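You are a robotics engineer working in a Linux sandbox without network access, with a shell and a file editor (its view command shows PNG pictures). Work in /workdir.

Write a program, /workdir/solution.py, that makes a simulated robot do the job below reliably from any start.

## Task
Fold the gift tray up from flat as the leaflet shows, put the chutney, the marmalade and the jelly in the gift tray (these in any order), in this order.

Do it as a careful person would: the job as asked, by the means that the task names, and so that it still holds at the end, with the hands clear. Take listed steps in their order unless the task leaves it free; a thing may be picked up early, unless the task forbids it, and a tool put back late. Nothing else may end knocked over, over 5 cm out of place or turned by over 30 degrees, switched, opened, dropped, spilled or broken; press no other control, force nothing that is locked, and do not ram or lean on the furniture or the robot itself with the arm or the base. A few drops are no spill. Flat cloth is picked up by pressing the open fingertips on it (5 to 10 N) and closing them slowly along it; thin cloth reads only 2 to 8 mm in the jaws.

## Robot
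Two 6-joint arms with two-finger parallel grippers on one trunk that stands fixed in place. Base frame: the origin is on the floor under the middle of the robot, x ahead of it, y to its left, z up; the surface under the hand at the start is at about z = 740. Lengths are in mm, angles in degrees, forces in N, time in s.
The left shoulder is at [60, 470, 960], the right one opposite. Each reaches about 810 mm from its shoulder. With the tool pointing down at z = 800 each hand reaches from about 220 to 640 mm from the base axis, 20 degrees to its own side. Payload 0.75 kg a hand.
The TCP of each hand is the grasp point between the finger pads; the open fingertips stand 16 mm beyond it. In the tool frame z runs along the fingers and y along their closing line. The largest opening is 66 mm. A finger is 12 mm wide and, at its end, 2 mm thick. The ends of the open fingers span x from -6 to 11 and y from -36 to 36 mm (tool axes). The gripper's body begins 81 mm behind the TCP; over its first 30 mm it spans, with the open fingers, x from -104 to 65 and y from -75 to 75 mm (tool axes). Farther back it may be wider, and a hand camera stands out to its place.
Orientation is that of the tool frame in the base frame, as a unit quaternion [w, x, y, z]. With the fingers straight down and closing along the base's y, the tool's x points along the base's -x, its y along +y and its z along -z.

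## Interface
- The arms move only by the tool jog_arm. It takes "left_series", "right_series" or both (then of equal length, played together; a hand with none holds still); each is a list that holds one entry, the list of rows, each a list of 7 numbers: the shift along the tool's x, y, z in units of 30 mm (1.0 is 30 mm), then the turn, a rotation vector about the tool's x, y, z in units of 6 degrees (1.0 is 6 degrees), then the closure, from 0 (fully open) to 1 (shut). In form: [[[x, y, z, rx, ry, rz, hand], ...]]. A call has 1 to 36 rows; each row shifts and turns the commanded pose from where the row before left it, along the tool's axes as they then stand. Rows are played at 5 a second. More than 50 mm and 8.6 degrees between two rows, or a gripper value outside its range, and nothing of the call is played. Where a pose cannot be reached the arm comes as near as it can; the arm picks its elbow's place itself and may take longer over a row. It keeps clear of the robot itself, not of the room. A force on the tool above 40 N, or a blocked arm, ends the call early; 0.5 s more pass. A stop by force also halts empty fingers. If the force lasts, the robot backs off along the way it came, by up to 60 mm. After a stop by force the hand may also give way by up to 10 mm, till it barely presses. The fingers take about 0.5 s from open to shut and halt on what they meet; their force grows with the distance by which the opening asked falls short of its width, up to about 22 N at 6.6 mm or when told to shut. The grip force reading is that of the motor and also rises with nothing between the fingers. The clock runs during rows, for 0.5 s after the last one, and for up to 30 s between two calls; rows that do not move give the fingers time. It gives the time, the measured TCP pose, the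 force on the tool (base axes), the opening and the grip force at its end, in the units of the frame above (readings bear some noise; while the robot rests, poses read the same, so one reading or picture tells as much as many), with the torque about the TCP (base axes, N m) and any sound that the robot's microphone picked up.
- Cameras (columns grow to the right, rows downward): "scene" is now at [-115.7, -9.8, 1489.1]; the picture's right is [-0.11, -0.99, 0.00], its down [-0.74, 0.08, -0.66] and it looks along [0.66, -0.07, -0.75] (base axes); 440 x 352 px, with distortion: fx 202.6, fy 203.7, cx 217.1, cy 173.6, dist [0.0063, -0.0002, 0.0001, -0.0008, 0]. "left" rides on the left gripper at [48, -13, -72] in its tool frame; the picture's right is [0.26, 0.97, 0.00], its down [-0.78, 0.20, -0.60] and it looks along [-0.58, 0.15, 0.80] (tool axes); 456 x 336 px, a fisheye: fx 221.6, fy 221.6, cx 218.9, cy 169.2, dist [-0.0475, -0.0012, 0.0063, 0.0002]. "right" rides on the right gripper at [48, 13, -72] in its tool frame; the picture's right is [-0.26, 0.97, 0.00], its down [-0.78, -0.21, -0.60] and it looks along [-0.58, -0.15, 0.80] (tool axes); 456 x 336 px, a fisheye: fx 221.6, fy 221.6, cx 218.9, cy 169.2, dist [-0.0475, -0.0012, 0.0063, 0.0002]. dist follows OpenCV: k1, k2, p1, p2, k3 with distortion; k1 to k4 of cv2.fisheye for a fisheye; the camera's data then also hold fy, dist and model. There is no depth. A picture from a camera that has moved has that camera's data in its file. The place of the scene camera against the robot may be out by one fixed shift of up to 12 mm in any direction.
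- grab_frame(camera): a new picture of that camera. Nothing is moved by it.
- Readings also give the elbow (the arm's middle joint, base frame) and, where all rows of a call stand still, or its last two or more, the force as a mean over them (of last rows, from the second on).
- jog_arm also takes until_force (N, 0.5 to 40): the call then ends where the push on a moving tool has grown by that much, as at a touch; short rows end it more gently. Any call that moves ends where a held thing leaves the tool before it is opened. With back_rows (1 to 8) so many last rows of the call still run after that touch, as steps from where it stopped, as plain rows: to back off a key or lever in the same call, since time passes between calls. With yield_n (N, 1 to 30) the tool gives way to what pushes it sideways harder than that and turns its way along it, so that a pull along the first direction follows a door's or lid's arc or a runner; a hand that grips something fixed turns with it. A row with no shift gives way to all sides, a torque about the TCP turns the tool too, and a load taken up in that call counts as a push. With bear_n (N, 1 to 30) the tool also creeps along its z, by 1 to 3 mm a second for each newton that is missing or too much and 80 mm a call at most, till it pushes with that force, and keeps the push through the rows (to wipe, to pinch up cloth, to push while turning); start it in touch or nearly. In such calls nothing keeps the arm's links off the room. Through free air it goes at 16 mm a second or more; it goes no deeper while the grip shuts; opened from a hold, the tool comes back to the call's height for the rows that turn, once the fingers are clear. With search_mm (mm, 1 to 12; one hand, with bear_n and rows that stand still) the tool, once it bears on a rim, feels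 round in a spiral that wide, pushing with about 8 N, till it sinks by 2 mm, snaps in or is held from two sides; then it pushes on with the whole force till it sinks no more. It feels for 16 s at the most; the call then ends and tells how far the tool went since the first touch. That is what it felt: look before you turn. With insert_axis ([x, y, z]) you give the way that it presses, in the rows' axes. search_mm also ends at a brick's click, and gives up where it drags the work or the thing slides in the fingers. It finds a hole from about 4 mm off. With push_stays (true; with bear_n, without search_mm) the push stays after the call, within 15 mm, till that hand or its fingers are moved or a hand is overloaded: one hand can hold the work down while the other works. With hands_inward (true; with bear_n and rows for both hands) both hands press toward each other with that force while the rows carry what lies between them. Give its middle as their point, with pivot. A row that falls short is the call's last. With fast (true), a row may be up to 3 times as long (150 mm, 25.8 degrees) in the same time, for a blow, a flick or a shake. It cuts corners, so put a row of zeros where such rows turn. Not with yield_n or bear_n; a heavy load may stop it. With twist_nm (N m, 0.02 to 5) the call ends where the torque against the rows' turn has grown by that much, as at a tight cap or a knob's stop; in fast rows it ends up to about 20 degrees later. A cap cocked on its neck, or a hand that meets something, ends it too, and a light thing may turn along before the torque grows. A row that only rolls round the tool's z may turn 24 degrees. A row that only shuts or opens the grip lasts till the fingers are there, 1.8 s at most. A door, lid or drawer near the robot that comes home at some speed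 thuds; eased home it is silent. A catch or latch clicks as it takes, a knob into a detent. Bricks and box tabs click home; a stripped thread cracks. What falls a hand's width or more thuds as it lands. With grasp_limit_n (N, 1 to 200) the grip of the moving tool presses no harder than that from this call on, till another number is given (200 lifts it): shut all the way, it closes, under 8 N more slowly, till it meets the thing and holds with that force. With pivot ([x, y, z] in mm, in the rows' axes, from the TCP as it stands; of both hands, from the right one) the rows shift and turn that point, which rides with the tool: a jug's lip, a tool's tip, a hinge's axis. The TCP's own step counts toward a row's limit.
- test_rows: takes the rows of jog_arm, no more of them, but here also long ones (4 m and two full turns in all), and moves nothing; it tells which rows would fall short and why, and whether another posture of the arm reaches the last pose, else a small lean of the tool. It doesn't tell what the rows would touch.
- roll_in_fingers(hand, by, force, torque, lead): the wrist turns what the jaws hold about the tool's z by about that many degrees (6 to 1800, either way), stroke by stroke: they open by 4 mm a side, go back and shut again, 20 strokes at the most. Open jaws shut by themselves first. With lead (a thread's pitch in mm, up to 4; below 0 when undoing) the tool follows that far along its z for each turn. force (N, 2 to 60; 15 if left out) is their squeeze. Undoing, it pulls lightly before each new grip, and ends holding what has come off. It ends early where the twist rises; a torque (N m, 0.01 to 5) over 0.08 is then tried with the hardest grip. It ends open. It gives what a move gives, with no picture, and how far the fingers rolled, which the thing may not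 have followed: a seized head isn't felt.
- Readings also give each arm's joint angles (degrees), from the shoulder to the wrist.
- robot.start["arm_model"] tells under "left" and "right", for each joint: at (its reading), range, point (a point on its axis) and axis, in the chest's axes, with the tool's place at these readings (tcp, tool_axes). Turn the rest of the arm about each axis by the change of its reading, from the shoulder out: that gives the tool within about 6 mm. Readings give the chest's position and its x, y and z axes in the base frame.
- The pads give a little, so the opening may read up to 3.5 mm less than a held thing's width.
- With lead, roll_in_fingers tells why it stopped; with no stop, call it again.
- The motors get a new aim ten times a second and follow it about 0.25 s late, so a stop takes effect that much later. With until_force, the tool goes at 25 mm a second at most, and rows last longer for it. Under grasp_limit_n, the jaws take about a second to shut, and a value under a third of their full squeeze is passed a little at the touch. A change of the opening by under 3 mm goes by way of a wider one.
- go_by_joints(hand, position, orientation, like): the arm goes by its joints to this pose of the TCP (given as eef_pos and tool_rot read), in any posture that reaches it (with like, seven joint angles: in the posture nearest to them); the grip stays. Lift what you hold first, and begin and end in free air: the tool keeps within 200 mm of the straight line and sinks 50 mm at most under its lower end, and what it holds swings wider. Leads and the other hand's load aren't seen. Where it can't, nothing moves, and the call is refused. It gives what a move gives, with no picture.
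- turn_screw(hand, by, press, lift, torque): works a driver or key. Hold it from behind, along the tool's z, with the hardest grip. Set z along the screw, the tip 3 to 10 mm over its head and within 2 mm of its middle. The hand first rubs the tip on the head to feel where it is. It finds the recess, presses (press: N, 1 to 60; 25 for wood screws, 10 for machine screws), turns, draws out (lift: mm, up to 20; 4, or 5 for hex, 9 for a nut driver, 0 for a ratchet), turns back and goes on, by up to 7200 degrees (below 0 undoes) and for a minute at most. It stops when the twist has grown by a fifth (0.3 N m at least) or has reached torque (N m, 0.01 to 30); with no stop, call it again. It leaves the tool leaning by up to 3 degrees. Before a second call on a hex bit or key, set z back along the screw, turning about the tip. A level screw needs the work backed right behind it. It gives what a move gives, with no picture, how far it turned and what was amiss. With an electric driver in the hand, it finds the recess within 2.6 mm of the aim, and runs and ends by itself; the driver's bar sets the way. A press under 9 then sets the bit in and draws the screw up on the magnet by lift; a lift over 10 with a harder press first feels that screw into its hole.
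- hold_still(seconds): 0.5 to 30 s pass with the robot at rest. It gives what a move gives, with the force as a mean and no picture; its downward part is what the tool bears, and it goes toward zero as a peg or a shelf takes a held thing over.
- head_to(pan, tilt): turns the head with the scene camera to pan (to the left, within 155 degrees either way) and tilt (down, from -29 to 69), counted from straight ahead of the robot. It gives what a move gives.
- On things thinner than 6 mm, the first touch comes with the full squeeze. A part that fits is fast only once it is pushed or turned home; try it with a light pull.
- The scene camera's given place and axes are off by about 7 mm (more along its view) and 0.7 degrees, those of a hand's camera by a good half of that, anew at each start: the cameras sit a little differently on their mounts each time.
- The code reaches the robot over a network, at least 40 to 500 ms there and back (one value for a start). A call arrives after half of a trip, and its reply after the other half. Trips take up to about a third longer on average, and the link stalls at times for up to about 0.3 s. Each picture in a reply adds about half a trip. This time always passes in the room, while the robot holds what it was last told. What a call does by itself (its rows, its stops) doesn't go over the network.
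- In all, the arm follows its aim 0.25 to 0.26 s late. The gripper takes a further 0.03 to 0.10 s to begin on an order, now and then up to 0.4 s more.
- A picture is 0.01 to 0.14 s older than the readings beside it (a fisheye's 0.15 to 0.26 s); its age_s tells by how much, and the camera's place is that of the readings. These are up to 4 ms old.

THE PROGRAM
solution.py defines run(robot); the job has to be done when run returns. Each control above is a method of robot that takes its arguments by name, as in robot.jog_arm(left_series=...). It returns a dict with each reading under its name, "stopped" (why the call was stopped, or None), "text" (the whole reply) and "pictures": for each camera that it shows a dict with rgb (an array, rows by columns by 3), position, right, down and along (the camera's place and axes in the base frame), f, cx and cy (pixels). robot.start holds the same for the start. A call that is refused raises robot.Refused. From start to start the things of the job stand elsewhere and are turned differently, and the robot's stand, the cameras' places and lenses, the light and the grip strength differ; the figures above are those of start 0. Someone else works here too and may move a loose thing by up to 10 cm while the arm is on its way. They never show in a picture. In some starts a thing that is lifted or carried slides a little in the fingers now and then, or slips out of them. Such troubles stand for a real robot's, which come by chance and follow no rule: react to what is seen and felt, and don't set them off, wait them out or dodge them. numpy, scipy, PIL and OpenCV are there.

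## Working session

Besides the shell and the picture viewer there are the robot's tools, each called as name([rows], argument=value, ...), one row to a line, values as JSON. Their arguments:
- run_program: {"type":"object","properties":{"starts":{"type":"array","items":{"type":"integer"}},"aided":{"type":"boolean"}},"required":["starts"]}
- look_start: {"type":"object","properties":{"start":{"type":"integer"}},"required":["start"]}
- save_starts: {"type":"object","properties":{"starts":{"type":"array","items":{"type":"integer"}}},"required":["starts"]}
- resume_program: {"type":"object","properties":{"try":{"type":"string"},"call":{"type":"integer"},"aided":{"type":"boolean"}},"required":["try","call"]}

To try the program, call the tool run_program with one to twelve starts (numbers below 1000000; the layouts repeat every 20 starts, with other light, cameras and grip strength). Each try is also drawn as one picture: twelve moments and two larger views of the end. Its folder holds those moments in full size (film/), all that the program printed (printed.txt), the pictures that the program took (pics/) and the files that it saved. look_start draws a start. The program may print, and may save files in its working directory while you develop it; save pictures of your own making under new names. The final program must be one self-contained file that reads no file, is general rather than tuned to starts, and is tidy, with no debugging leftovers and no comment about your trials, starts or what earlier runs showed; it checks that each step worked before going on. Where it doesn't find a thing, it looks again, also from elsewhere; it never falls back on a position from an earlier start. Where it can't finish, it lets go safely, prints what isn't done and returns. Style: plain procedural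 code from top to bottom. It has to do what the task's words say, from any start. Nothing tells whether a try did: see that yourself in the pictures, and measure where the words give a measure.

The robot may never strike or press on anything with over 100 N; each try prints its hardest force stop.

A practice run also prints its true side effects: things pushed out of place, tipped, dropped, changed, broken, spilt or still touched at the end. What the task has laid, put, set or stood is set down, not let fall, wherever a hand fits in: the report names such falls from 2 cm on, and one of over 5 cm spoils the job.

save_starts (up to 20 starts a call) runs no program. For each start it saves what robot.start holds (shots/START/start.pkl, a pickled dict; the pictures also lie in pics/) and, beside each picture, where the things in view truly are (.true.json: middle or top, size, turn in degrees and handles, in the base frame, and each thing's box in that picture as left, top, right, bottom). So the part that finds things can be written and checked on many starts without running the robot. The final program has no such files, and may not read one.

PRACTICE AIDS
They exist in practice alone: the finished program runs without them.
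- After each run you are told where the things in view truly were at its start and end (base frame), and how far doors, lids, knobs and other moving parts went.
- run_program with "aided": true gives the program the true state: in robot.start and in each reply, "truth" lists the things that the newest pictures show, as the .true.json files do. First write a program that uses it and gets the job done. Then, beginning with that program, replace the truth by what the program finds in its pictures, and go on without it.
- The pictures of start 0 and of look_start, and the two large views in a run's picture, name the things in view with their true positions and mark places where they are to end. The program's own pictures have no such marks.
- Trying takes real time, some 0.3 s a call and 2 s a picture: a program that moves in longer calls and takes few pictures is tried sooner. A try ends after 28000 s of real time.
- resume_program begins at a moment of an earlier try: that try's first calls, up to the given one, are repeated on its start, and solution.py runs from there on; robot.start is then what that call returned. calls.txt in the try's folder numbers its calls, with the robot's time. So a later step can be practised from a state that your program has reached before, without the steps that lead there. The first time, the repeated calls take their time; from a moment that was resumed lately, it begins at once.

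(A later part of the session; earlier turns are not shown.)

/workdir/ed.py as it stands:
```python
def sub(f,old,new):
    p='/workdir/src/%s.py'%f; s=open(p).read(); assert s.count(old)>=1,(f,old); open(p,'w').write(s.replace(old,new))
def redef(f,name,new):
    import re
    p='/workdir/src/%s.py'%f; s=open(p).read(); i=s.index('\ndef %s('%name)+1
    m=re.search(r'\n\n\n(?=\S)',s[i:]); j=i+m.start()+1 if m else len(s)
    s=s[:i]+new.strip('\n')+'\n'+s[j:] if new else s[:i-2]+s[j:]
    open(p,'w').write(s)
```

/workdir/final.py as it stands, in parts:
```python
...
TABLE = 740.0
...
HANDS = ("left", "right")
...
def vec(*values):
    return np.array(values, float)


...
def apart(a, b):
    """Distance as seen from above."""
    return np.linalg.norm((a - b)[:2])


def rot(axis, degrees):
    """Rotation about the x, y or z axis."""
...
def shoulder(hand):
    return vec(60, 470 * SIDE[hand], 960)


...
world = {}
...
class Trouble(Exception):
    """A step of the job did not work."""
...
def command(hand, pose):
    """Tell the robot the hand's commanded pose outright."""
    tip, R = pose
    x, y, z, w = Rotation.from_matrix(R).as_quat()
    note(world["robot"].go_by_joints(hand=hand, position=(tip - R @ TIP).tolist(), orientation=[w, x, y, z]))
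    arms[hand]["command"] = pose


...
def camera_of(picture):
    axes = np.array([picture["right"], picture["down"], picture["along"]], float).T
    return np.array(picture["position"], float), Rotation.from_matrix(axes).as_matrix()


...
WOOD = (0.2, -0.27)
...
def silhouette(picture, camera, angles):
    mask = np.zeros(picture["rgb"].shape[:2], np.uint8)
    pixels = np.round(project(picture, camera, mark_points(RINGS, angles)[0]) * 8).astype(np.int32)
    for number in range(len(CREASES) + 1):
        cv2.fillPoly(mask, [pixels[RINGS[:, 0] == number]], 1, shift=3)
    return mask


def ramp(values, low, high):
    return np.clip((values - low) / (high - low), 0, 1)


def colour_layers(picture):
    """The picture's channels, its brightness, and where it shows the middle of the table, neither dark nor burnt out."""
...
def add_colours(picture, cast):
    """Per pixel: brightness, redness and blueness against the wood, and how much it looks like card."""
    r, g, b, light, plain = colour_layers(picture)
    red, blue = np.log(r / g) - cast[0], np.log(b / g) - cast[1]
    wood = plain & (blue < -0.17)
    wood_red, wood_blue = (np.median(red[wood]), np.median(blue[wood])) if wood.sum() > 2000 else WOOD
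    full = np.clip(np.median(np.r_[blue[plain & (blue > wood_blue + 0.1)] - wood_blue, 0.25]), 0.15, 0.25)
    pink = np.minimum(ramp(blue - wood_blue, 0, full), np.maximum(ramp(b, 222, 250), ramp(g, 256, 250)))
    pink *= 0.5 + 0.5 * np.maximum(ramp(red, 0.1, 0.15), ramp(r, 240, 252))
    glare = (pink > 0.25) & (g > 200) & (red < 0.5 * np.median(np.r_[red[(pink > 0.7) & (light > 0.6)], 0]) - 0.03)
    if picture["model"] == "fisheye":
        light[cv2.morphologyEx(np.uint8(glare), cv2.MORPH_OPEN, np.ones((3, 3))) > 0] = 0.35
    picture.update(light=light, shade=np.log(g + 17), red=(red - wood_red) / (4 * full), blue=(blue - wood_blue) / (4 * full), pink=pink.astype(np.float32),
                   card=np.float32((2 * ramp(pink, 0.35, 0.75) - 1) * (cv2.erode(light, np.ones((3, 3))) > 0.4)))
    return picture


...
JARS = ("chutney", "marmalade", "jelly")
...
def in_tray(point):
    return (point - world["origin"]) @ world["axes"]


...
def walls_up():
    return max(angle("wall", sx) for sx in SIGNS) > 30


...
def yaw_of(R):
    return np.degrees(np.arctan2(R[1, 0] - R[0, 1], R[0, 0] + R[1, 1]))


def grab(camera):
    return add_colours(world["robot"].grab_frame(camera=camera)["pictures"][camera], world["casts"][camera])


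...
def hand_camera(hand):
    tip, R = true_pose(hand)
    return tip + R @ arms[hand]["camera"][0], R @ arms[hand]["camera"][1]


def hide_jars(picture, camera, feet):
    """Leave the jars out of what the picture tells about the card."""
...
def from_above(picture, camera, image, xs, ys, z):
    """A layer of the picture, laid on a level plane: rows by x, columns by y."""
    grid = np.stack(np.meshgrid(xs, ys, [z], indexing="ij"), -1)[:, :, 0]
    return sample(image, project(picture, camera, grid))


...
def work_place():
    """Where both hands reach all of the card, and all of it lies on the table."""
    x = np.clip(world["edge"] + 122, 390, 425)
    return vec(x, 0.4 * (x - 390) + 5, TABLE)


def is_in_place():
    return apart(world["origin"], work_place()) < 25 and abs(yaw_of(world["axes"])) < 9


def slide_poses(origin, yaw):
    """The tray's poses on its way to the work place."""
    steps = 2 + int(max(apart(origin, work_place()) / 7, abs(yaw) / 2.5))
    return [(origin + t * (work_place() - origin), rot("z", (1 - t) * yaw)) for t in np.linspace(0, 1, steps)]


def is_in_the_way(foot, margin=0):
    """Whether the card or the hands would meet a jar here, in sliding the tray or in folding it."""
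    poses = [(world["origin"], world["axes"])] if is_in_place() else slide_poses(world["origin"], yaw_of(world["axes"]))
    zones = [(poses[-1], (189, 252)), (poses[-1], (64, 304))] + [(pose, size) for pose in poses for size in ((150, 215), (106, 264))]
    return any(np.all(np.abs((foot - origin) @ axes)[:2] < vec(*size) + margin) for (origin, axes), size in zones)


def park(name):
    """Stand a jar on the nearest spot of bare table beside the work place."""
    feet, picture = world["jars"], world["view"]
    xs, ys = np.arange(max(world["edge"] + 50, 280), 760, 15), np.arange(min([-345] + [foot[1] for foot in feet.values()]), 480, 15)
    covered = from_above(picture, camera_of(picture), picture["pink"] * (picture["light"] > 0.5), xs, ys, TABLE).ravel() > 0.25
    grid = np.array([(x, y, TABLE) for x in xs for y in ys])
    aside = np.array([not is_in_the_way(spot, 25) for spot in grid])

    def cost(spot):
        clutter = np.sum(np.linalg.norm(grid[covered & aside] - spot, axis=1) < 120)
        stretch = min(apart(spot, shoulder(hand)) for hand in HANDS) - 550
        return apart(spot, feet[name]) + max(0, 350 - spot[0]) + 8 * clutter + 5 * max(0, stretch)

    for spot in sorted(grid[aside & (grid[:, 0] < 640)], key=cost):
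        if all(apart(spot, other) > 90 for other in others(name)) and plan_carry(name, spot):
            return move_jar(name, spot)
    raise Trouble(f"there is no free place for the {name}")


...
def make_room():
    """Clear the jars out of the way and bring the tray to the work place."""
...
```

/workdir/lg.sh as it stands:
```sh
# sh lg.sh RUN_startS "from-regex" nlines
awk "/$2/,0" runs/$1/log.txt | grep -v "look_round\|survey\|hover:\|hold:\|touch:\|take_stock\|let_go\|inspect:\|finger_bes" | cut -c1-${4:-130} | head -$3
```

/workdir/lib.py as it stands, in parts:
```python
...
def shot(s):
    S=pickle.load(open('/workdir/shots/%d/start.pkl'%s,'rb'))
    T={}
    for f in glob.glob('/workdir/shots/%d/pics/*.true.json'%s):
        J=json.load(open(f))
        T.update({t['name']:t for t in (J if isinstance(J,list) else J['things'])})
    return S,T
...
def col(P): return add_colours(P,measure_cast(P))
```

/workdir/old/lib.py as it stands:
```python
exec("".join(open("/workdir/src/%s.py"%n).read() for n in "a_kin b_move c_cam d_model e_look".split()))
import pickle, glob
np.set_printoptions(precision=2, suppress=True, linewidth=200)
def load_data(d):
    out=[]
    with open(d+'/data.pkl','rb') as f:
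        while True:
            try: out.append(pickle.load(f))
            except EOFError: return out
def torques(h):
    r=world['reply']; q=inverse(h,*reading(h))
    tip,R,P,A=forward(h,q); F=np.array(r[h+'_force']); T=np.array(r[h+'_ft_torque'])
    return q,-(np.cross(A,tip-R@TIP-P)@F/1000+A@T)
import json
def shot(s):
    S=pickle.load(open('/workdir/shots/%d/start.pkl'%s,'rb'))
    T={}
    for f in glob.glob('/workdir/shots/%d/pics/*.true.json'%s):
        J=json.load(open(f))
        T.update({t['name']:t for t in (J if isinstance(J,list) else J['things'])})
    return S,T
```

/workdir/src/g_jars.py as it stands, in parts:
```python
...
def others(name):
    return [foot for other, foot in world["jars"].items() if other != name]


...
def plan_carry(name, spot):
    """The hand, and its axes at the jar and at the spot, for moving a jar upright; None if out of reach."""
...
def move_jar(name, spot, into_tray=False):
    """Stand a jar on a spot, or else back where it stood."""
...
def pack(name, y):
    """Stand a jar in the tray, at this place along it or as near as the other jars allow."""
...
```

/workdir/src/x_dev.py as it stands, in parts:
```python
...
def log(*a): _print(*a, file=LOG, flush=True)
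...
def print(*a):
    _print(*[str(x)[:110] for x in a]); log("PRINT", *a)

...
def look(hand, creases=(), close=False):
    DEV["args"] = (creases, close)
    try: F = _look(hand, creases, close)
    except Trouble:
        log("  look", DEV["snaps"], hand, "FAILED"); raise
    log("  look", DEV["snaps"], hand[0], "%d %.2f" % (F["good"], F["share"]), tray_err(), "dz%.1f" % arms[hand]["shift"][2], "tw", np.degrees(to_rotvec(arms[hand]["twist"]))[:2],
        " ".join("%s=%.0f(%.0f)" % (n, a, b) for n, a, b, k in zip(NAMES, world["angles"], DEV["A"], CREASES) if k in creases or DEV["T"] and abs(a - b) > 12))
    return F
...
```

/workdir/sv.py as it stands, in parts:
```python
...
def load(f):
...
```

```bash
cd /workdir && sh lg.sh 043_start154 "== roll the left end" 45 200; cat t18.py; cat t16.py; cat lib.py
```

```text
== roll the left end in call 224 t=601
  look 54 r 87 0.98 err[4 1 0] dz-3.3 tw [-2.7 -0.4] 
  touch r 0.9
  look 55 l 137 0.95 err[0 1 0] dz0.5 tw [-0.7  0.2] 
#234 roll_end:17 l[-2 241 12] e[-2 2 -2] w20 | 
  touch l 1.0
#237 roll_end:28 l[-2 148 82] e[-2 39 70] w66 | Lo=86 Lr=16 Li=11 
#238 roll_end:28 l[-6 109 8] e[-6 1 -4] w28 | nl=90 fl=89 Lo=89 Lr=98 Li=57 
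#239 roll_end:31 l[-7 119 20] e[-7 1 -6] w13 | Lr=77 Li=102 !! ['stopped in row 7 (left hand): the held thing left the tool; the commanded pose is now the measured one']
#240 roll_end:31 r[7 -14 3] e[4 -2 0] w0 | 
#241 roll_end:31 l[-3 118 27] e[-3 0 1] w10 | Lr=79 Li=100 
#242 roll_end:32 l[-2 118 27] e[-2 0 1] w9 | 
#243 roll_end:33 l[-3 118 9] e[-3 0 -3] w9 | Lr=84 Li=97 !! ['heard: click, click']
#244 roll_end:35 l[0 110 12] e[0 0 0] w28 | 
#245 roll_end:38 l[-3 116 59] e[-3 1 -1] w28 | 
  look 56 l 162 0.87 err[  0 -37   0] dz0.7 tw [-0.7 -0.2] Lo=48(89) Lr=46(84) Li=57(95)
PRINT roll the left end in: not done yet
  look 58 l 70 0.61 err[ -1 -25   1] dz0.5 tw [-0.7  0.3] Lo=48(89) Lr=45(84) Li=57(95)
  touch l 0.4
  look 59 r 68 0.92 err[0 0 1] dz-1.1 tw [-2.9 -0.6] Lo=48(89) Lr=45(84) Li=57(95)
  touch r 1.7
#266 slide_tray:16 l[-7 61 3] e[-3 2 0] w0 r[0 -43 3] e[5 -5 0] w0 | @[394 13 2] 
#267 slide_tray:16 l[-7 61 3] e[-5 0 0] w0 r[-4 -42 3] e[7 -6 0] w0 | 
#268 slide_tray:25 l[-7 61 3] e[0 0 0] w0 r[-6 -43 3] e[-2 -1 0] w0 | 
  look 60 l 168 0.89 err[  0 -35   0] dz0.7 tw [-0.9 -0.2] Lo=50(89) Lr=45(84) Li=57(95)
  look 62 l 77 0.65 err[ -1 -24   0] dz1.1 tw [-0.7  0.2] Lo=50(89) Lr=45(84) Li=57(95)
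  touch l 0.8
  look 63 r 66 0.86 err[-1 -2  0] dz-1.0 tw [-2.9 -0.5] Lo=51(89) Lr=46(84) Li=58(95)
  touch r 1.8
#283 slide_tray:16 l[-7 45 3] e[-3 0 0] w0 r[-3 -60 4] e[4 -6 1] w0 | 
#284 slide_tray:16 l[-8 47 3] e[-7 -1 0] w0 r[-5 -58 3] e[5 -7 0] w0 | 
#285 slide_tray:16 l[-8 47 3] e[-12 -2 0] w0 r[-7 -57 4] e[5 -7 1] w0 | 
#286 slide_tray:16 l[-7 47 3] e[-15 -2 0] w0 r[-8 -56 3] e[4 -7 0] w0 | 
#287 slide_tray:25 l[-8 47 3] e[0 0 0] w0 r[-8 -56 3] e[0 0 0] w0 | 
  look 64 l 169 0.86 err[ -1 -34   1] dz0.5 tw [-0.8 -0.2] Lo=51(89) Lr=46(84) Li=58(95)
  look 66 l 142 0.89 err[  0 -25   1] dz1.3 tw [-0.9 -0. ] Lo=59(89) Lr=43(84) Li=59(95)
  look 67 r 91 0.94 err[  3 -24   1] dz-2.0 tw [-3.2 -0.7] Lo=59(89) Lr=43(84) Li=59(95)
  touch r 2.3
  look 68 l 149 0.92 err[  1 -28   1] dz1.6 tw [-1.  -0.1] Lo=55(89) Lr=43(84) Li=59(95)
#301 roll_end:28 l[4 132 20] e[4 23 8] w31 | nl=91 fl=91 Lo=91 Li=95 @[394 10 1] 
#302 roll_end:28 l[6 132 6] e[6 24 -6] w30 | 
#303 roll_end:31 l[6 140 15] e[6 22 -11] w11 | @[395 7 1] 
#304 roll_end:32 l[6 141 15] e[6 23 -11] w9 | 
#305 roll_end:33 l[7 141 5] e[7 23 -7] w9 | 
#306 roll_end:35 l[10 130 9] e[10 20 -3] w31 | 
from sv import *
import lib
import sys
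for n in (76,80,84):
    S=load('runs/040_start123/snap_%03d.pkl'%n)
    old=lib.fit_outline
    def fo(*a):
        f=old(*a); print(n,f['good'],round(f['share'],2),a[1][0].round(),f['camera'][0].round()); return f
    lib.fit_outline=fo
    try: look(S['cam'],*S['args'])
    except Trouble as t: print(t)
    lib.fit_outline=old
S=load('runs/040_start123/snap_076.pkl')
P=grab('right'); hide_jars(P,hand_camera('right'),world['jars'].values())
cv2.imwrite('v/a.png',np.hstack([P['pink']*255,(P['card']+1)*127,np.clip(P['light'],0,1)*255])[::-1,::-1].astype('u1'))
# regression: looks now vs logged
import sys,glob
from sv import *
for run in sys.argv[1:]:
    old={int(l.split()[1]):l.split() for l in open('runs/%s/log.txt'%run) if l.startswith('  look')}; D=[]
    for f in sorted(glob.glob('runs/%s/snap_*.pkl'%run)):
        S=load(f); h=S['cam']; n=int(f[-7:-4])
        if n not in old: continue
        try: F=look(h,*S['args'])
        except Trouble: print(run,n,'FAIL',old[n][:6]); continue
        if old[n][3]=='FAILED': print(run,n,'now ok'); continue
        D.append([F['good']-int(old[n][3]),F['share']-float(old[n][4]),F['share']])
        if D[-1][1]<-.08: print(run,n,F['good'],F['share'],old[n][3:5])
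    print(run,np.mean(D,0),np.min(D,0))
exec("".join(open("/workdir/src/%s.py"%n).read() for n in "a_kin b_move c_cam d_model e_look f_hands g_jars h_room i_fold j_main".split()))
import pickle, glob
np.set_printoptions(precision=2, suppress=True, linewidth=200)
def load_data(d):
    out=[]
    with open(d+'/data.pkl','rb') as f:
        while True:
            try: out.append(pickle.load(f))
            except EOFError: return out
def torques(h):
    r=world['reply']; q=inverse(h,*reading(h))
    tip,R,P,A=forward(h,q); F=np.array(r[h+'_force']); T=np.array(r[h+'_ft_torque'])
    return q,-(np.cross(A,tip-R@TIP-P)@F/1000+A@T)
import json
def shot(s):
    S=pickle.load(open('/workdir/shots/%d/start.pkl'%s,'rb'))
    T={}
    for f in glob.glob('/workdir/shots/%d/pics/*.true.json'%s):
        J=json.load(open(f))
        T.update({t['name']:t for t in (J if isinstance(J,list) else J['things'])})
    return S,T
_c={}
def casts(s):
    if s not in _c:
        import os
        _c[s]={c:measure_cast(P) for c,P in shot(s if os.path.exists('/workdir/shots/%d'%s) else s%20)[0]['pictures'].items()}
    return _c[s]
def col(P): return add_colours(P,measure_cast(P))
```

```bash
cd /workdir && cat sv.py && cat > t25.py <<'E'
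from sv import *
import lib,sys
run,n=sys.argv[1],int(sys.argv[2])
for cr in (None,()):
    S=load('runs/%s/snap_%03d.pkl'%(run,n))
    o=world['origin'].copy()
    old=lib.fit_outline
    def fo(*a):
        f=old(*a); print(n,f['good'],round(f['share'],2),a[1][0].round(),f['camera'][0].round(),f['angles'].round()); return f
    lib.fit_outline=fo
    try: look(S['cam'],S['args'][0] if cr is None else cr,S['args'][1]); print('moved',world['origin']-o)
    except Trouble as t: print(t)
    lib.fit_outline=old
S=load('runs/%s/snap_%03d.pkl'%(run,n))
P=grab(S['cam']); hide_jars(P,hand_camera(S['cam']),world['jars'].values())
g=lambda a: np.repeat(np.clip(a,0,255)[...,None],3,2)
cv2.imwrite('v/a.png',np.vstack([np.hstack([P['rgb'][...,::-1],g(P['pink']*255)]),np.hstack([g((P['card']+1)*127),g(P['light']*255)])]).astype('u1'))
E
python3 t25.py 043_start154 56
```

```text
from lib import *
import sys,os
def load(f):
    S=pickle.load(open(f,'rb')); world.clear(); world.update(S['world']); arms.clear(); arms.update(S['arms'])
    for h in HANDS: arms[h].setdefault('errors',[np.r_[arms[h]['shift'][2],to_rotvec(arms[h]['twist'])]]*4)
    if 'casts' not in world: world['casts']=casts(int(f.split('start')[1].split('/')[0]))
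    for h in HANDS: arms[h].setdefault('spins',[])
    if os.environ.get('TRUE'): world['angles']=S['A'].copy()
    class R:
        def grab_frame(self,camera): return {'pictures':{camera:dict(S['pic'])}}
    world['robot']=R(); return S
def draw(f,scale=1):
    S=load(f); h=S['cam']; P=S['pic']; im=cv2.resize(P['rgb'][...,::-1],None,fx=scale,fy=scale,interpolation=cv2.INTER_CUBIC); txt=''
    def poly(px,c): cv2.polylines(im,[np.round(((px+.5)*scale-.5)*8).astype('i4')],True,c,1,cv2.LINE_AA,3)
    if not os.environ.get('RAW'):
      try:
        if h=='scene': cam=camera_of(P)
        elif isinstance(S['args'],str):
            look_at_jar(h,S['args']); cam=hand_camera(h)
            for z in (0,62): poly(project(P,cam,[world['jars'][S['args']]+z*UP+JAR_RADIUS*rot('z',a)[0] for a in range(0,360,10)]),(0,255,0))
        else:
            F=look(h,*S['args']); txt='%d %.2f'%(F['good'],F['share'])
            px=project(P,F['camera'],mark_points(RINGS,F['angles'])[0])
            for n in range(13): poly(px[RINGS[:,0]==n],(0,160,0))
      except Trouble as t: txt='FAIL'
    if h!='scene': im=im[::-1,::-1].copy()
    cv2.putText(im,f.split('_')[1][5:-5]+' '+f[-7:-4]+h[0]+' '+txt,(4,14),0,0.5,(255,255,0),1)
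    return im
if __name__=='__main__':
    # sv.py cols scale run:start:n,n,n ...
    cols,scale=int(sys.argv[1]),float(sys.argv[2]); ims=[]
    for a in sys.argv[3:]:
        r,s,ns=a.split(':')
        ims+=[cv2.resize(draw('runs/%03d_start%s/snap_%03d.pkl'%(int(r),s,int(n)),scale),(int(456*scale),int(336*scale))) for n in ns.split(',')]
    while len(ims)%cols: ims.append(ims[0]*0)
    cv2.imwrite('v/a.png',np.vstack([np.hstack(ims[i:i+cols]) for i in range(0,len(ims),cols)]))
56 102 0.76 [-14. 229. 167.] [-13. 230. 167.] [86. 85. 90. 90. 90. 90.  0.  0.  0. 90. 90. 90.]
56 114 0.68 [-12. 267. 167.] [-12. 269. 166.] [87. 85. 90. 90. 90. 90.  0.  0.  0. 90. 90. 90.]
56 162 0.87 [-12. 267. 167.] [-12. 269. 166.] [88. 85. 90. 90. 90. 90.  0.  0.  0. 48. 46. 57.]
moved [ -0.33 -39.17   0.  ]
56 102 0.76 [-14. 229. 167.] [-13. 230. 167.] [86. 85. 90. 90. 90. 90.  0.  0.  0. 90. 90. 90.]
56 114 0.68 [-12. 267. 167.] [-12. 269. 166.] [87. 85. 90. 90. 90. 90.  0.  0.  0. 90. 90. 90.]
moved [-1.04 -0.75  0.  ]
```

View /workdir/v/a.png

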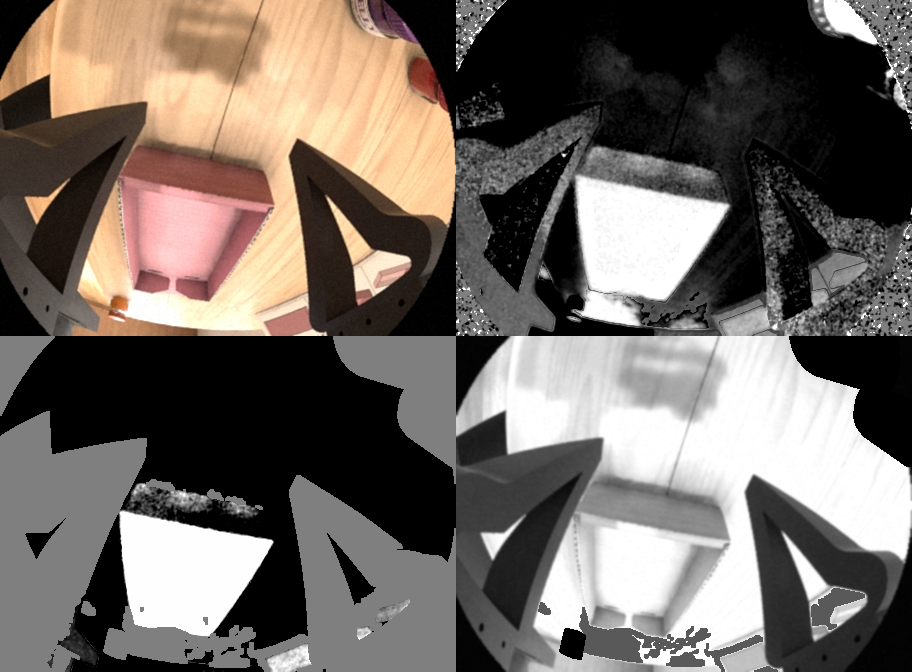

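```bash
cd /workdir && ls runs | grep -E "^0(3[7-9]|4)" | tr '\n' ' '; cat > t26.py <<'E'
# colour statistics inside / outside the silhouette
from sv import *
import re as _re
from multiprocessing import Pool
def job(run):
    out=[]
    for l in open('runs/%s/log.txt'%run):
        m=_re.match(r'  look (\d+) ([lr]) (\d+) ([\d.]+) err\[(.*?)\]',l)
        if not m or max(abs(int(x)) for x in m[5].split())>9: continue
        S=load('runs/%s/snap_%03d.pkl'%(run,int(m[1]))); h=S['cam']
        if not walls_up() or int(m[1])%2: continue
        try: F=look(h,*S['args'])
        except Exception: continue
        if np.abs(F['angles']-S['A']).max()>14: continue
        P=grab(h); hide_jars(P,hand_camera(h),world['jars'].values())
        r,g,b,light,plain=colour_layers(P); cast=world['casts'][h]
        red, blue = np.log(r / g) - cast[0], np.log(b / g) - cast[1]
        wood = plain & (blue < -0.17)
        wr, wb = (np.median(red[wood]), np.median(blue[wood])) if wood.sum() > 2000 else WOOD
        M=silhouette(P,F['camera'],F['angles']); ok=cv2.erode(P['light'],np.ones((5,5)))>.4
        for lab,sel in ((1,cv2.erode(M,np.ones((7,7)))>0),(0,(cv2.dilate(M,np.ones((61,61)))>cv2.dilate(M,np.ones((7,7)))))):
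            D=np.stack([red-wr,blue-wb,light,P['pink'],0*r+lab,0*r+int(run.split('start')[1]),0*r+int(m[1])],-1)[sel&ok][::23]
            out.append(D)
    return np.vstack(out) if out else np.zeros((0,7))
if __name__=='__main__':
    runs=[r for r in sorted(os.listdir('runs')) if r[:3] in('040','041','043') and os.path.isdir('runs/'+r)]
    D=np.vstack(Pool(2).map(job,runs)); np.save('col.npy',D.astype('f4')); print(D.shape)
E
time python3 t26.py
```

```text
037_start1 037_start14 037_start16 037_start2 037_start4 037_start8 040_start105 040_start106 040_start107 040_start110 040_start112 040_start113 040_start115 040_start118 040_start123 040_start137 040_start16 040_start2 041_start100 041_start101 041_start109 041_start111 041_start115 041_start118 041_start119 041_start16 042_start115 043_start109 043_start111 043_start142 043_start143 043_start144 043_start145 043_start146 043_start147 043_start148 043_start150 043_start154 043_start156 (726126, 7)
real	3m20.345s
user	6m6.194s
sys	0m5.935s
```

```bash
cd /workdir && cat > t27.py <<'E'
import numpy as np,cv2
D=np.load('col.npy')
ims=[]
for lo,hi in ((.4,.62),(.62,.85),(.85,2)):
    im=np.zeros((400,400,3),'u1')
    for lab,ch in((1,2),(0,1)):
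        d=D[(D[:,4]==lab)&(D[:,2]>lo)&(D[:,2]<=hi)]
        H=np.histogram2d(d[:,1],d[:,0],bins=200,range=[[-.4,.6],[-.3,.9]])[0]
        im[...,ch]=cv2.resize(np.clip(np.log1p(H)*55,0,255).astype('u1')[::-1],(400,400),interpolation=0)
    for v in (0,.1,.2,.3): y=int((.6-v)*400); im[y,::3]=200
    for v in (0,.2,.4,.6): x=int((v+.3)/1.2*400); im[::3,x]=200
    ims.append(im)
cv2.imwrite('v/a.png',np.hstack(ims))
for s in np.unique(D[:,5]):
    d=D[D[:,5]==s]; print(int(s),'%.3f %.3f'%((d[d[:,4]==1,3]<.55).mean(),(d[d[:,4]==0,3]>.55).mean()),end=' | ')
E
python3 t27.py
```

```text
2 0.001 0.000 | 16 0.004 0.001 | 100 0.002 0.000 | 101 0.005 0.000 | 105 0.006 0.000 | 106 0.003 0.000 | 107 0.005 0.000 | 109 0.005 0.000 | 110 0.000 0.000 | 111 0.002 0.000 | 112 0.002 0.000 | 113 0.002 0.000 | 115 0.001 0.000 | 118 0.002 0.000 | 119 0.004 0.000 | 123 0.002 0.006 | 137 0.004 0.004 | 142 0.002 0.000 | 143 0.002 0.000 | 144 0.003 0.000 | 145 0.002 0.000 | 146 0.003 0.002 | 147 0.003 0.000 | 148 0.002 0.000 | 150 0.003 0.000 | 154 0.003 0.000 | 
```

View /workdir/v/a.png

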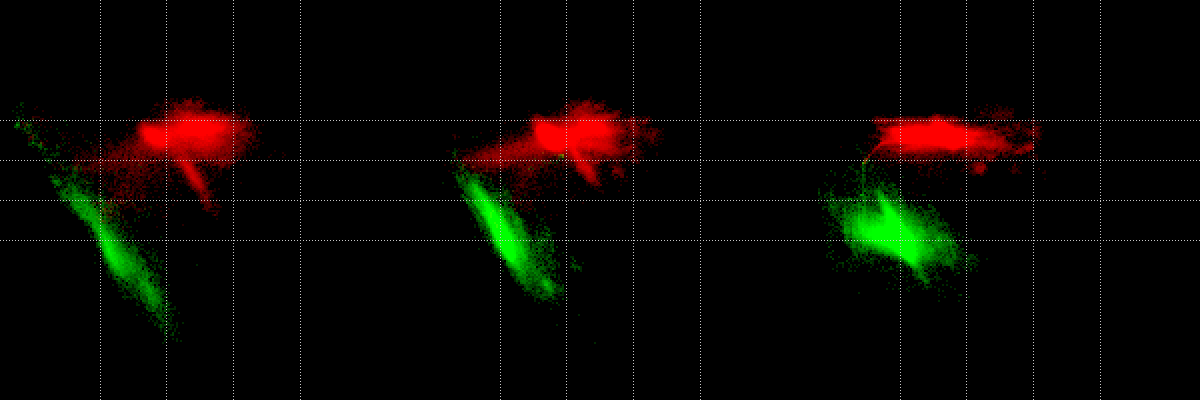

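```bash
cd /workdir && cp -r src src_043 && python3 - <<'E'
from ed import *
sub('d_model','''    pink = np.minimum(ramp(blue - wood_blue, 0, full), np.maximum(ramp(b, 222, 250), ramp(g, 256, 250)))
''','''    # Card that is lit only by the wood's glow shows redder and less blue.
    pink = ramp(blue - wood_blue + 1.2 * np.maximum(red - wood_red - 0.2, 0), 0, full)
    pink = np.minimum(pink, np.maximum(ramp(b, 222, 250), ramp(g, 256, 250)))
''')
sub('b_move','''    """Tell the robot the hand's commanded pose outright."""''','''    """Tell the robot the hand's commanded pose outright, keeping the arm's posture."""''')
sub('b_move','''orientation=[w, x, y, z]))''','''orientation=[w, x, y, z],
                                     like=list(world["reply"][hand + "_joint angles"])))''')
E
python3 - <<'E'
import pickle
S=pickle.load(open('/workdir/shots/0/start.pkl','rb')); print({k:(v if k not in('pictures','text','arm_model') else '') for k,v in S.items()})
E
python3 t25.py 043_start154 56; cat t17.py; sh lg.sh 043_start156 "==" 30 200; cat t14.py
```

```text
{'stopped': None, 'text': '', 'clock': 0.0, 'left_eef_pos': [352.1, 21.2, 969.1], 'left_tool_rot': [-0.007, 0.002, 1.0, 0.01], 'left_force': [-0.2, -0.3, 0.3], 'left_ft_torque': [-0.04, 0.02, -0.01], 'left_width': 66.0, 'left_finger_force': 0.0, 'left_joint angles': [56.9, 40.9, 0.0, 45.1, 0.1, 95.5, 56.7], 'left_elbow': [192.1, 268.0, 1148.0], 'right_eef_pos': [349.3, -293.9, 1034.6], 'right_tool_rot': [-0.008, -0.001, 1.0, -0.005], 'right_force': [0.5, 0.0, -0.2], 'right_ft_torque': [0.02, -0.06, -0.02], 'right_width': 66.0, 'right_finger_force': 0.1, 'right_joint angles': [31.3, -3.0, 0.0, 98.5, 0.0, 85.7, 31.2], 'right_elbow': [97.1, -446.9, 1262.8], 'chest position': [0.1, 0.1, 960.0], 'chest axes': [[1.0, 0.0004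, 0.0], [-0.0004, 1.0, 0.0], [0.0, 0.0, 1.0]], 'head pan, tilt': [-6.1, 48.5], 'pictures': '', 'arm_model': ''}
56 144 0.92 [-14. 229. 167.] [-14. 232. 168.] [84. 85. 90. 90. 90. 90.  0.  0.  0. 90. 90. 90.]
56 143 0.91 [-12. 229. 167.] [-14. 232. 168.] [84. 85. 90. 90. 90. 90.  0.  0.  0. 90. 90. 90.]
56 143 0.91 [-12. 229. 167.] [-14. 232. 168.] [84. 85. 90. 90. 90. 90.  0.  0.  0. 90. 90. 90.]
moved [ 0.23 -2.03  0.  ]
56 144 0.92 [-14. 229. 167.] [-14. 232. 168.] [84. 85. 90. 90. 90. 90.  0.  0.  0. 90. 90. 90.]
56 143 0.91 [-12. 229. 167.] [-14. 232. 168.] [84. 85. 90. 90. 90. 90.  0.  0.  0. 90. 90. 90.]
moved [ 0.23 -2.03  0.  ]
# offline park planning on all layouts
import lib,time
from lib import *
rng=np.random.default_rng(0)
def mv(name,spot,into_tray=False):
    h,R,R2=plan_carry(name,spot); out.append('%s%s>%s%s%d'%(name[0],world['jars'][name][:2].astype(int),spot[:2].astype(int),h[0],np.degrees(np.arccos(-R[2,2])).round())); world['jars'][name]=spot
lib.move_jar=mv
def sl(): world.update(origin=work_place(),axes=np.eye(3)); out.append('slide')
lib.slide_tray=sl; lib.look_round=lambda:0
for s in range(20):
    S,T=shot(s); g=T['gift tray']; out=[]
    world.update(origin=vec(*g['centre'][:2],740),axes=rot('z',g['yaw']%180-90),angles=np.zeros(12),jars={n:vec(*T[n]['centre'][:2],740) for n in JARS},edge=283 if s%20 in (0,1,4,5,13,19) else 335 if s%20==16 else 230)
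    world['view']=col(S['pictures']['scene']); hide_jars(world['view'],camera_of(world['view']),world['jars'].values()); t0=time.time()
    head='%d %s %d:'%(s,world['origin'][:2].astype(int),yaw_of(world['axes']))
    try: make_room()
    except Trouble as t: out.append('!!! %s %s'%(t,[f[:2].astype(int).tolist() for f in world['jars'].values()]))
    out.append('(%ds) PACK'%(time.time()-t0)); world.update(angles=np.full(12,90.),seated={1,-1})
    right, middle, left = sorted(JARS, key=lambda name: in_tray(world["jars"][name])[1])
    for name, y in ((middle, 0), (right, -66), (left, 66)):
        try: pack(name,y); out[-1]=out[-1][0]+out[-1].split(']')[-1]
        except Trouble as t: out.append('!!! %s'%t)
    print(re.sub(r'\[ ','[',re.sub(' +',' ',' '.join([head]+out))))
== loosen the far wall call 2 t=2
PRINT loosen the far wall: there is no free place for the jelly
PRINT loosen the far wall: there is no free place for the jelly
PRINT loosen the far wall: there is no free place for the jelly
PRINT loosen the far wall: there is no free place for the jelly
PRINT loosen the far wall: there is no free place for the jelly
PRINT loosen the far wall: there is no free place for the jelly
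PRINT Stopped: could not loosen the far wall. Not done: folding the tray, putting the chutney in, putting the marmalade in, putting the jelly in.
END t=82 N=-0 F=0 nr=0 nl=-0 fr=-0 fl=0 Ro=0 Rr=-0 Ri=-0 Lo=0 Lr=-0 Li=-0
from sv import *
import os,lib
C=[]
for s in sorted(map(int,os.listdir('shots'))):
    S,T=shot(s)
    if all(n in T for n in JARS) and s not in (3,6,109,119,123,128): C.append((s,col(S['pictures']['scene']),T,280 if s%20 in (0,1,4,5,13,19) else 335 if s%20==16 else 230))
for f in sorted(glob.glob('runs/037_*/snap_*.pkl'))[::2]:
    S=pickle.load(open(f,'rb'))
    if S['cam']=='scene' and 'edge' in S['world']: C.append((f[9:],(load(f) and grab('scene')),S['T'],S['world']['edge']))
def test(n):
    R=[]
    for s,P,T,edge in C:
        P=dict(P); P['light']=P['light'].copy(); P['card']=P['card'].copy(); cam=camera_of(P)
        for m in ("jelly", "chutney", "marmalade"):
            t=T[m]['centre']; f,sc=find_lid(P,cam,m,t[0]+np.arange(-81,81,3.),t[1]+np.arange(-81,81,3.)); hide_jars(P,cam,[f+vec(7,0,0)])
            if m==n: break
        f2,s2=find_lid(P,cam,n,np.arange(edge-15,760,3.),np.arange(-620,620,3.))
        R.append((round(sc-s2,2),round(sc,2),s,f2[:2].round(),(f-t)[:2].round()))
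    R.sort(key=lambda r:r[0]); print(n,'min',min(r[1] for r in R),'maxerr',max(np.hypot(*r[4]) for r in R).round()); [print('   ',*r) for r in R[:3]]
for n in JARS: test(n)
```

View /workdir/v/a.png

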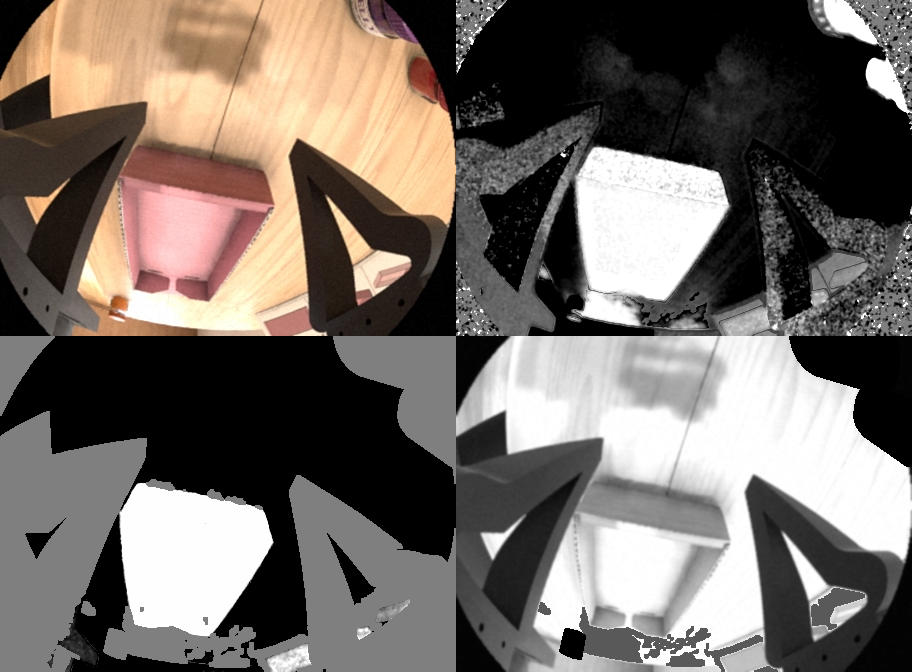

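```bash
cd /workdir && cat > t28.py <<'E'
from lib import *
ims=[]
for s in range(20):
    S,T=shot(s); P=S['pictures']['scene']
    xs,ys=np.arange(860,180,-4.),np.arange(700,-700,-4.)
    im=from_above(P,camera_of(P),P['rgb'],xs,ys,TABLE)[...,::-1].copy()
    for y in (-345,-450,480): im[::4,int((700-y)/4)]=(255,0,0)
    cv2.putText(im,str(s),(3,14),0,.5,(0,255,0),2); ims.append(im)
cv2.imwrite('v/a.png',np.vstack([np.hstack(ims[i:i+4]) for i in range(0,20,4)]))
E
python3 t28.py; python3 t17.py
```

```text
0 [491 -93] -5: c[350 295]>[363 343]l0 slide (1s) PACK mr15 jr5 cl0
1 [450 -56] 38: slide (0s) PACK jr15 mr5 cl5
2 [406 103] -19: c[321 324]>[340 390]l0 j[348 -236]>[355 -330]r0 m[570 15]>[565 360]l40 slide (4s) PACK ml15 jr0 cl0
3 [407 -40] 26: m[399 -308]>[385 -343]r0 c[294 260]>[295 302]l0 slide (1s) PACK mr15 jr15 cl0
4 [472 -29] -16: m[350 -242]>[363 -330]r0 c[328 214]>[348 345]l0 slide (1s) PACK mr15 jr10 cl0
5 [503 22] 11: j[353 -216]>[363 -330]r0 m[320 33]>[363 345]l0 slide (1s) PACK ml10 jr5 cl10
6 [388 51] 36: c[293 298]>[355 360]l0 m[549 -215]>[520 -285]r10 slide (2s) PACK mr15 jr0 cl0
7 [373 -82] 3: c[445 258]>[490 300]l5 m[546 -201]>[520 -315]r10 slide (2s) PACK mr15 jr0 cl10
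8 [487 -44] 7: j[322 -186]>[355 -330]r0 slide (1s) PACK mr15 jr0 cl0
9 [414 -152] 3: c[370 199]>[370 345]l0 slide (1s) PACK mr15 jr10 cl0
10 [427 -18] -31: slide (0s) PACK mr15 jr0 cl0
11 [455 53] 9: c[309 114]>[355 340]l0 slide (1s) PACK mr15 jr0 cl0
12 [406 22] -4: m[474 -204]>[520 -270]r10 j[297 -174]>[295 -270]r0 (0s) PACK mr20 jr5 cl0
13 [512 -23] -5: c[324 114]>[348 341]l0 slide (1s) PACK jr15 mr10 cl0
14 [491 -179] 10: m[345 -353]>[295 -353]r0 j[288 -150]>[355 337]l35 c[434 73]>[490 307]l10 slide (5s) PACK cl15 mr0 jl0
15 [392 -14] -17: m[354 -274]>[355 -324]r0 c[304 237]>[355 336]l0 slide (1s) PACK mr10 jr10 cl0
16 [479 -100] 0: j[519 -344]>[610 -345]r10 slide (1s) PACK mr30 jr15 cl5
17 [400 -179] 9: m[341 -452]>[295 -452]r0 j[499 -424]>[535 -452]r5 c[277 164]>[295 298]l0 slide (5s) PACK jr15 mr0 cl0
18 [411 -17] 16: c[375 279]>[370 346]l0 m[282 -239]>[325 -329]r0 slide (1s) PACK mr10 jr0 cl0
19 [422 58] -17: slide (0s) PACK jr15 mr5 cl15
```

View /workdir/v/a.png

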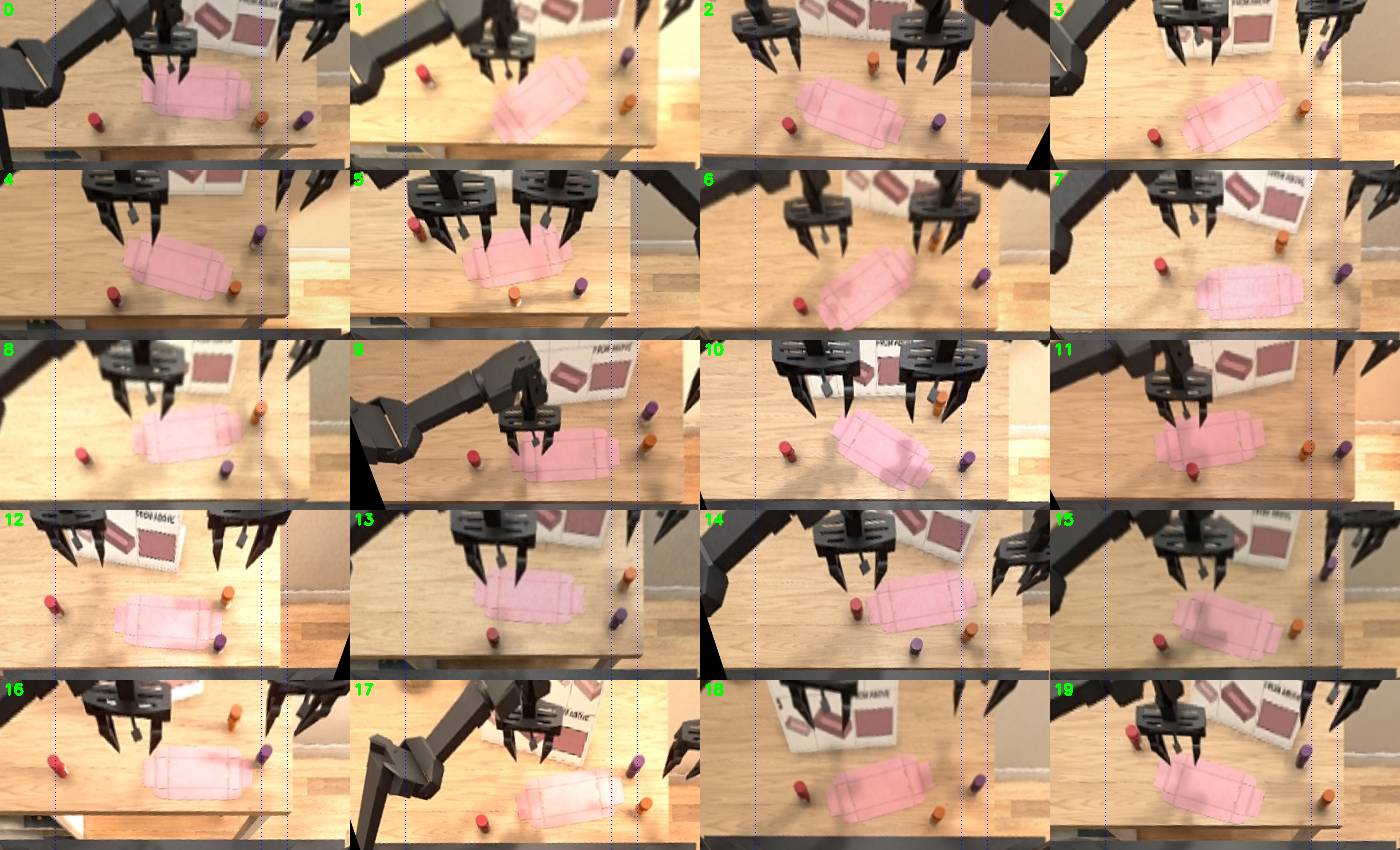

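```bash
cd /workdir && python3 - <<'E'
from ed import *
redef('h_room','is_in_the_way','''def is_in_the_way(feet, margin=0):
    """Whether the card or the hands would meet a jar at a place (or at each of many), in sliding the tray or in folding it."""
    poses = [(world["origin"], world["axes"])] if is_in_place() else slide_poses(world["origin"], yaw_of(world["axes"]))
    zones = [(poses[-1], (189, 252)), (poses[-1], (64, 304))] + [(pose, size) for pose in poses for size in ((150, 215), (106, 264))]
    return np.any([np.all(np.abs((feet - origin) @ axes)[..., :2] < vec(*size) + margin, -1) for (origin, axes), size in zones], 0)
''')
sub('h_room','''    aside = np.array([not is_in_the_way(spot, 25) for spot in grid])

    def cost(spot):
        clutter = np.sum(np.linalg.norm(grid[covered & aside] - spot, axis=1) < 120)
        stretch = min(apart(spot, shoulder(hand)) for hand in HANDS) - 550
        return apart(spot, feet[name]) + max(0, 350 - spot[0]) + 8 * clutter + 5 * max(0, stretch)

    for spot in sorted(grid[aside & (grid[:, 0] < 640)], key=cost):
        if all(apart(spot, other) > 90 for other in others(name)) and plan_carry(name, spot):
            return move_jar(name, spot)
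''','''    clutter = grid[covered & ~is_in_the_way(grid, 25)]

    def cost(spot):
        stretch = min(apart(spot, shoulder(hand)) for hand in HANDS) - 550
        return apart(spot, feet[name]) + max(0, 350 - spot[0]) + 8 * np.sum(np.linalg.norm(clutter - spot, axis=1) < 120) + 5 * max(0, stretch)

    for margin, farthest in ((25, 640), (10, 690)):
        for spot in sorted(grid[~is_in_the_way(grid, margin) & (grid[:, 0] < farthest)], key=cost):
            if all(apart(spot, other) > 65 + margin for other in others(name)) and plan_carry(name, spot):
                return move_jar(name, spot)
''')
E
cat > t29.py <<'E'
# park planning under noise and nudges
import lib,time
from lib import *
from multiprocessing import Pool
def mv(name,spot,into_tray=False):
    p=plan_carry(name,spot)
    if not p: raise Trouble('reach '+name)
    h,R,R2=p; out.append('%s%s>%s%s%d'%(name[0],world['jars'][name][:2].astype(int),spot[:2].astype(int),h[0],np.degrees(np.arccos(-R[2,2])).round())); world['jars'][name]=spot+np.r_[rng.normal(0,3,2),0]
lib.move_jar=mv
def sl(): world.update(origin=work_place()+np.r_[rng.normal(0,6,2),0],axes=rot('z',rng.normal(0,2))); out.append('slide')
lib.slide_tray=sl; lib.look_round=lambda:0
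def job(k):
    global out,rng
    rng=np.random.default_rng(k); s=k%20
    S,T=shot(s); g=T['gift tray']; out=[]
    world.update(origin=vec(*g['centre'][:2],740)+np.r_[rng.normal(0,6,2),0],axes=rot('z',g['yaw']%180-90),angles=np.zeros(12),jars={n:vec(*T[n]['centre'][:2],740)+np.r_[rng.normal(0,6,2),0] for n in JARS},edge=283 if s%20 in (0,1,4,5,13,19) else 335 if s%20==16 else 230,seated=set())
    world['view']=col(S['pictures']['scene']); hide_jars(world['view'],camera_of(world['view']),world['jars'].values())
    if k>=100:
        n=JARS[rng.integers(3)]
        while 1:
            p=world['jars'][n]+rot('z',rng.uniform(0,360))[0]*rng.uniform(30,100)
            if p[0]>world['edge']+30 and not np.all(np.abs(in_tray(p))[:2]<[130,240]) and all(apart(p,o)>55 for o in others(n)): break
        world['jars'][n]=p
    try:
        make_room(); world.update(angles=np.full(12,90.),seated={1,-1})
        right, middle, left = sorted(JARS, key=lambda name: in_tray(world["jars"][name])[1])
        for name, y in ((middle, 0), (right, -66), (left, 66)): pack(name,y)
    except Trouble as t: print(k,out,t,[f[:2].astype(int).tolist() for f in world['jars'].values()],flush=True)
if __name__=='__main__': Pool(2).map(job,range(260))
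E
time python3 t29.py
```

```text
196 ['j[ 510 -347]>[ 610 -347]r10', 'slide'] reach marmalade [[484, 428], [745, -212], [612, -346]]
256 ['j[ 527 -332]>[ 610 -345]r10', 'slide'] reach marmalade [[489, 429], [717, -200], [609, -341]]
real	1m40.553s
user	3m6.440s
sys	0m3.768s
```

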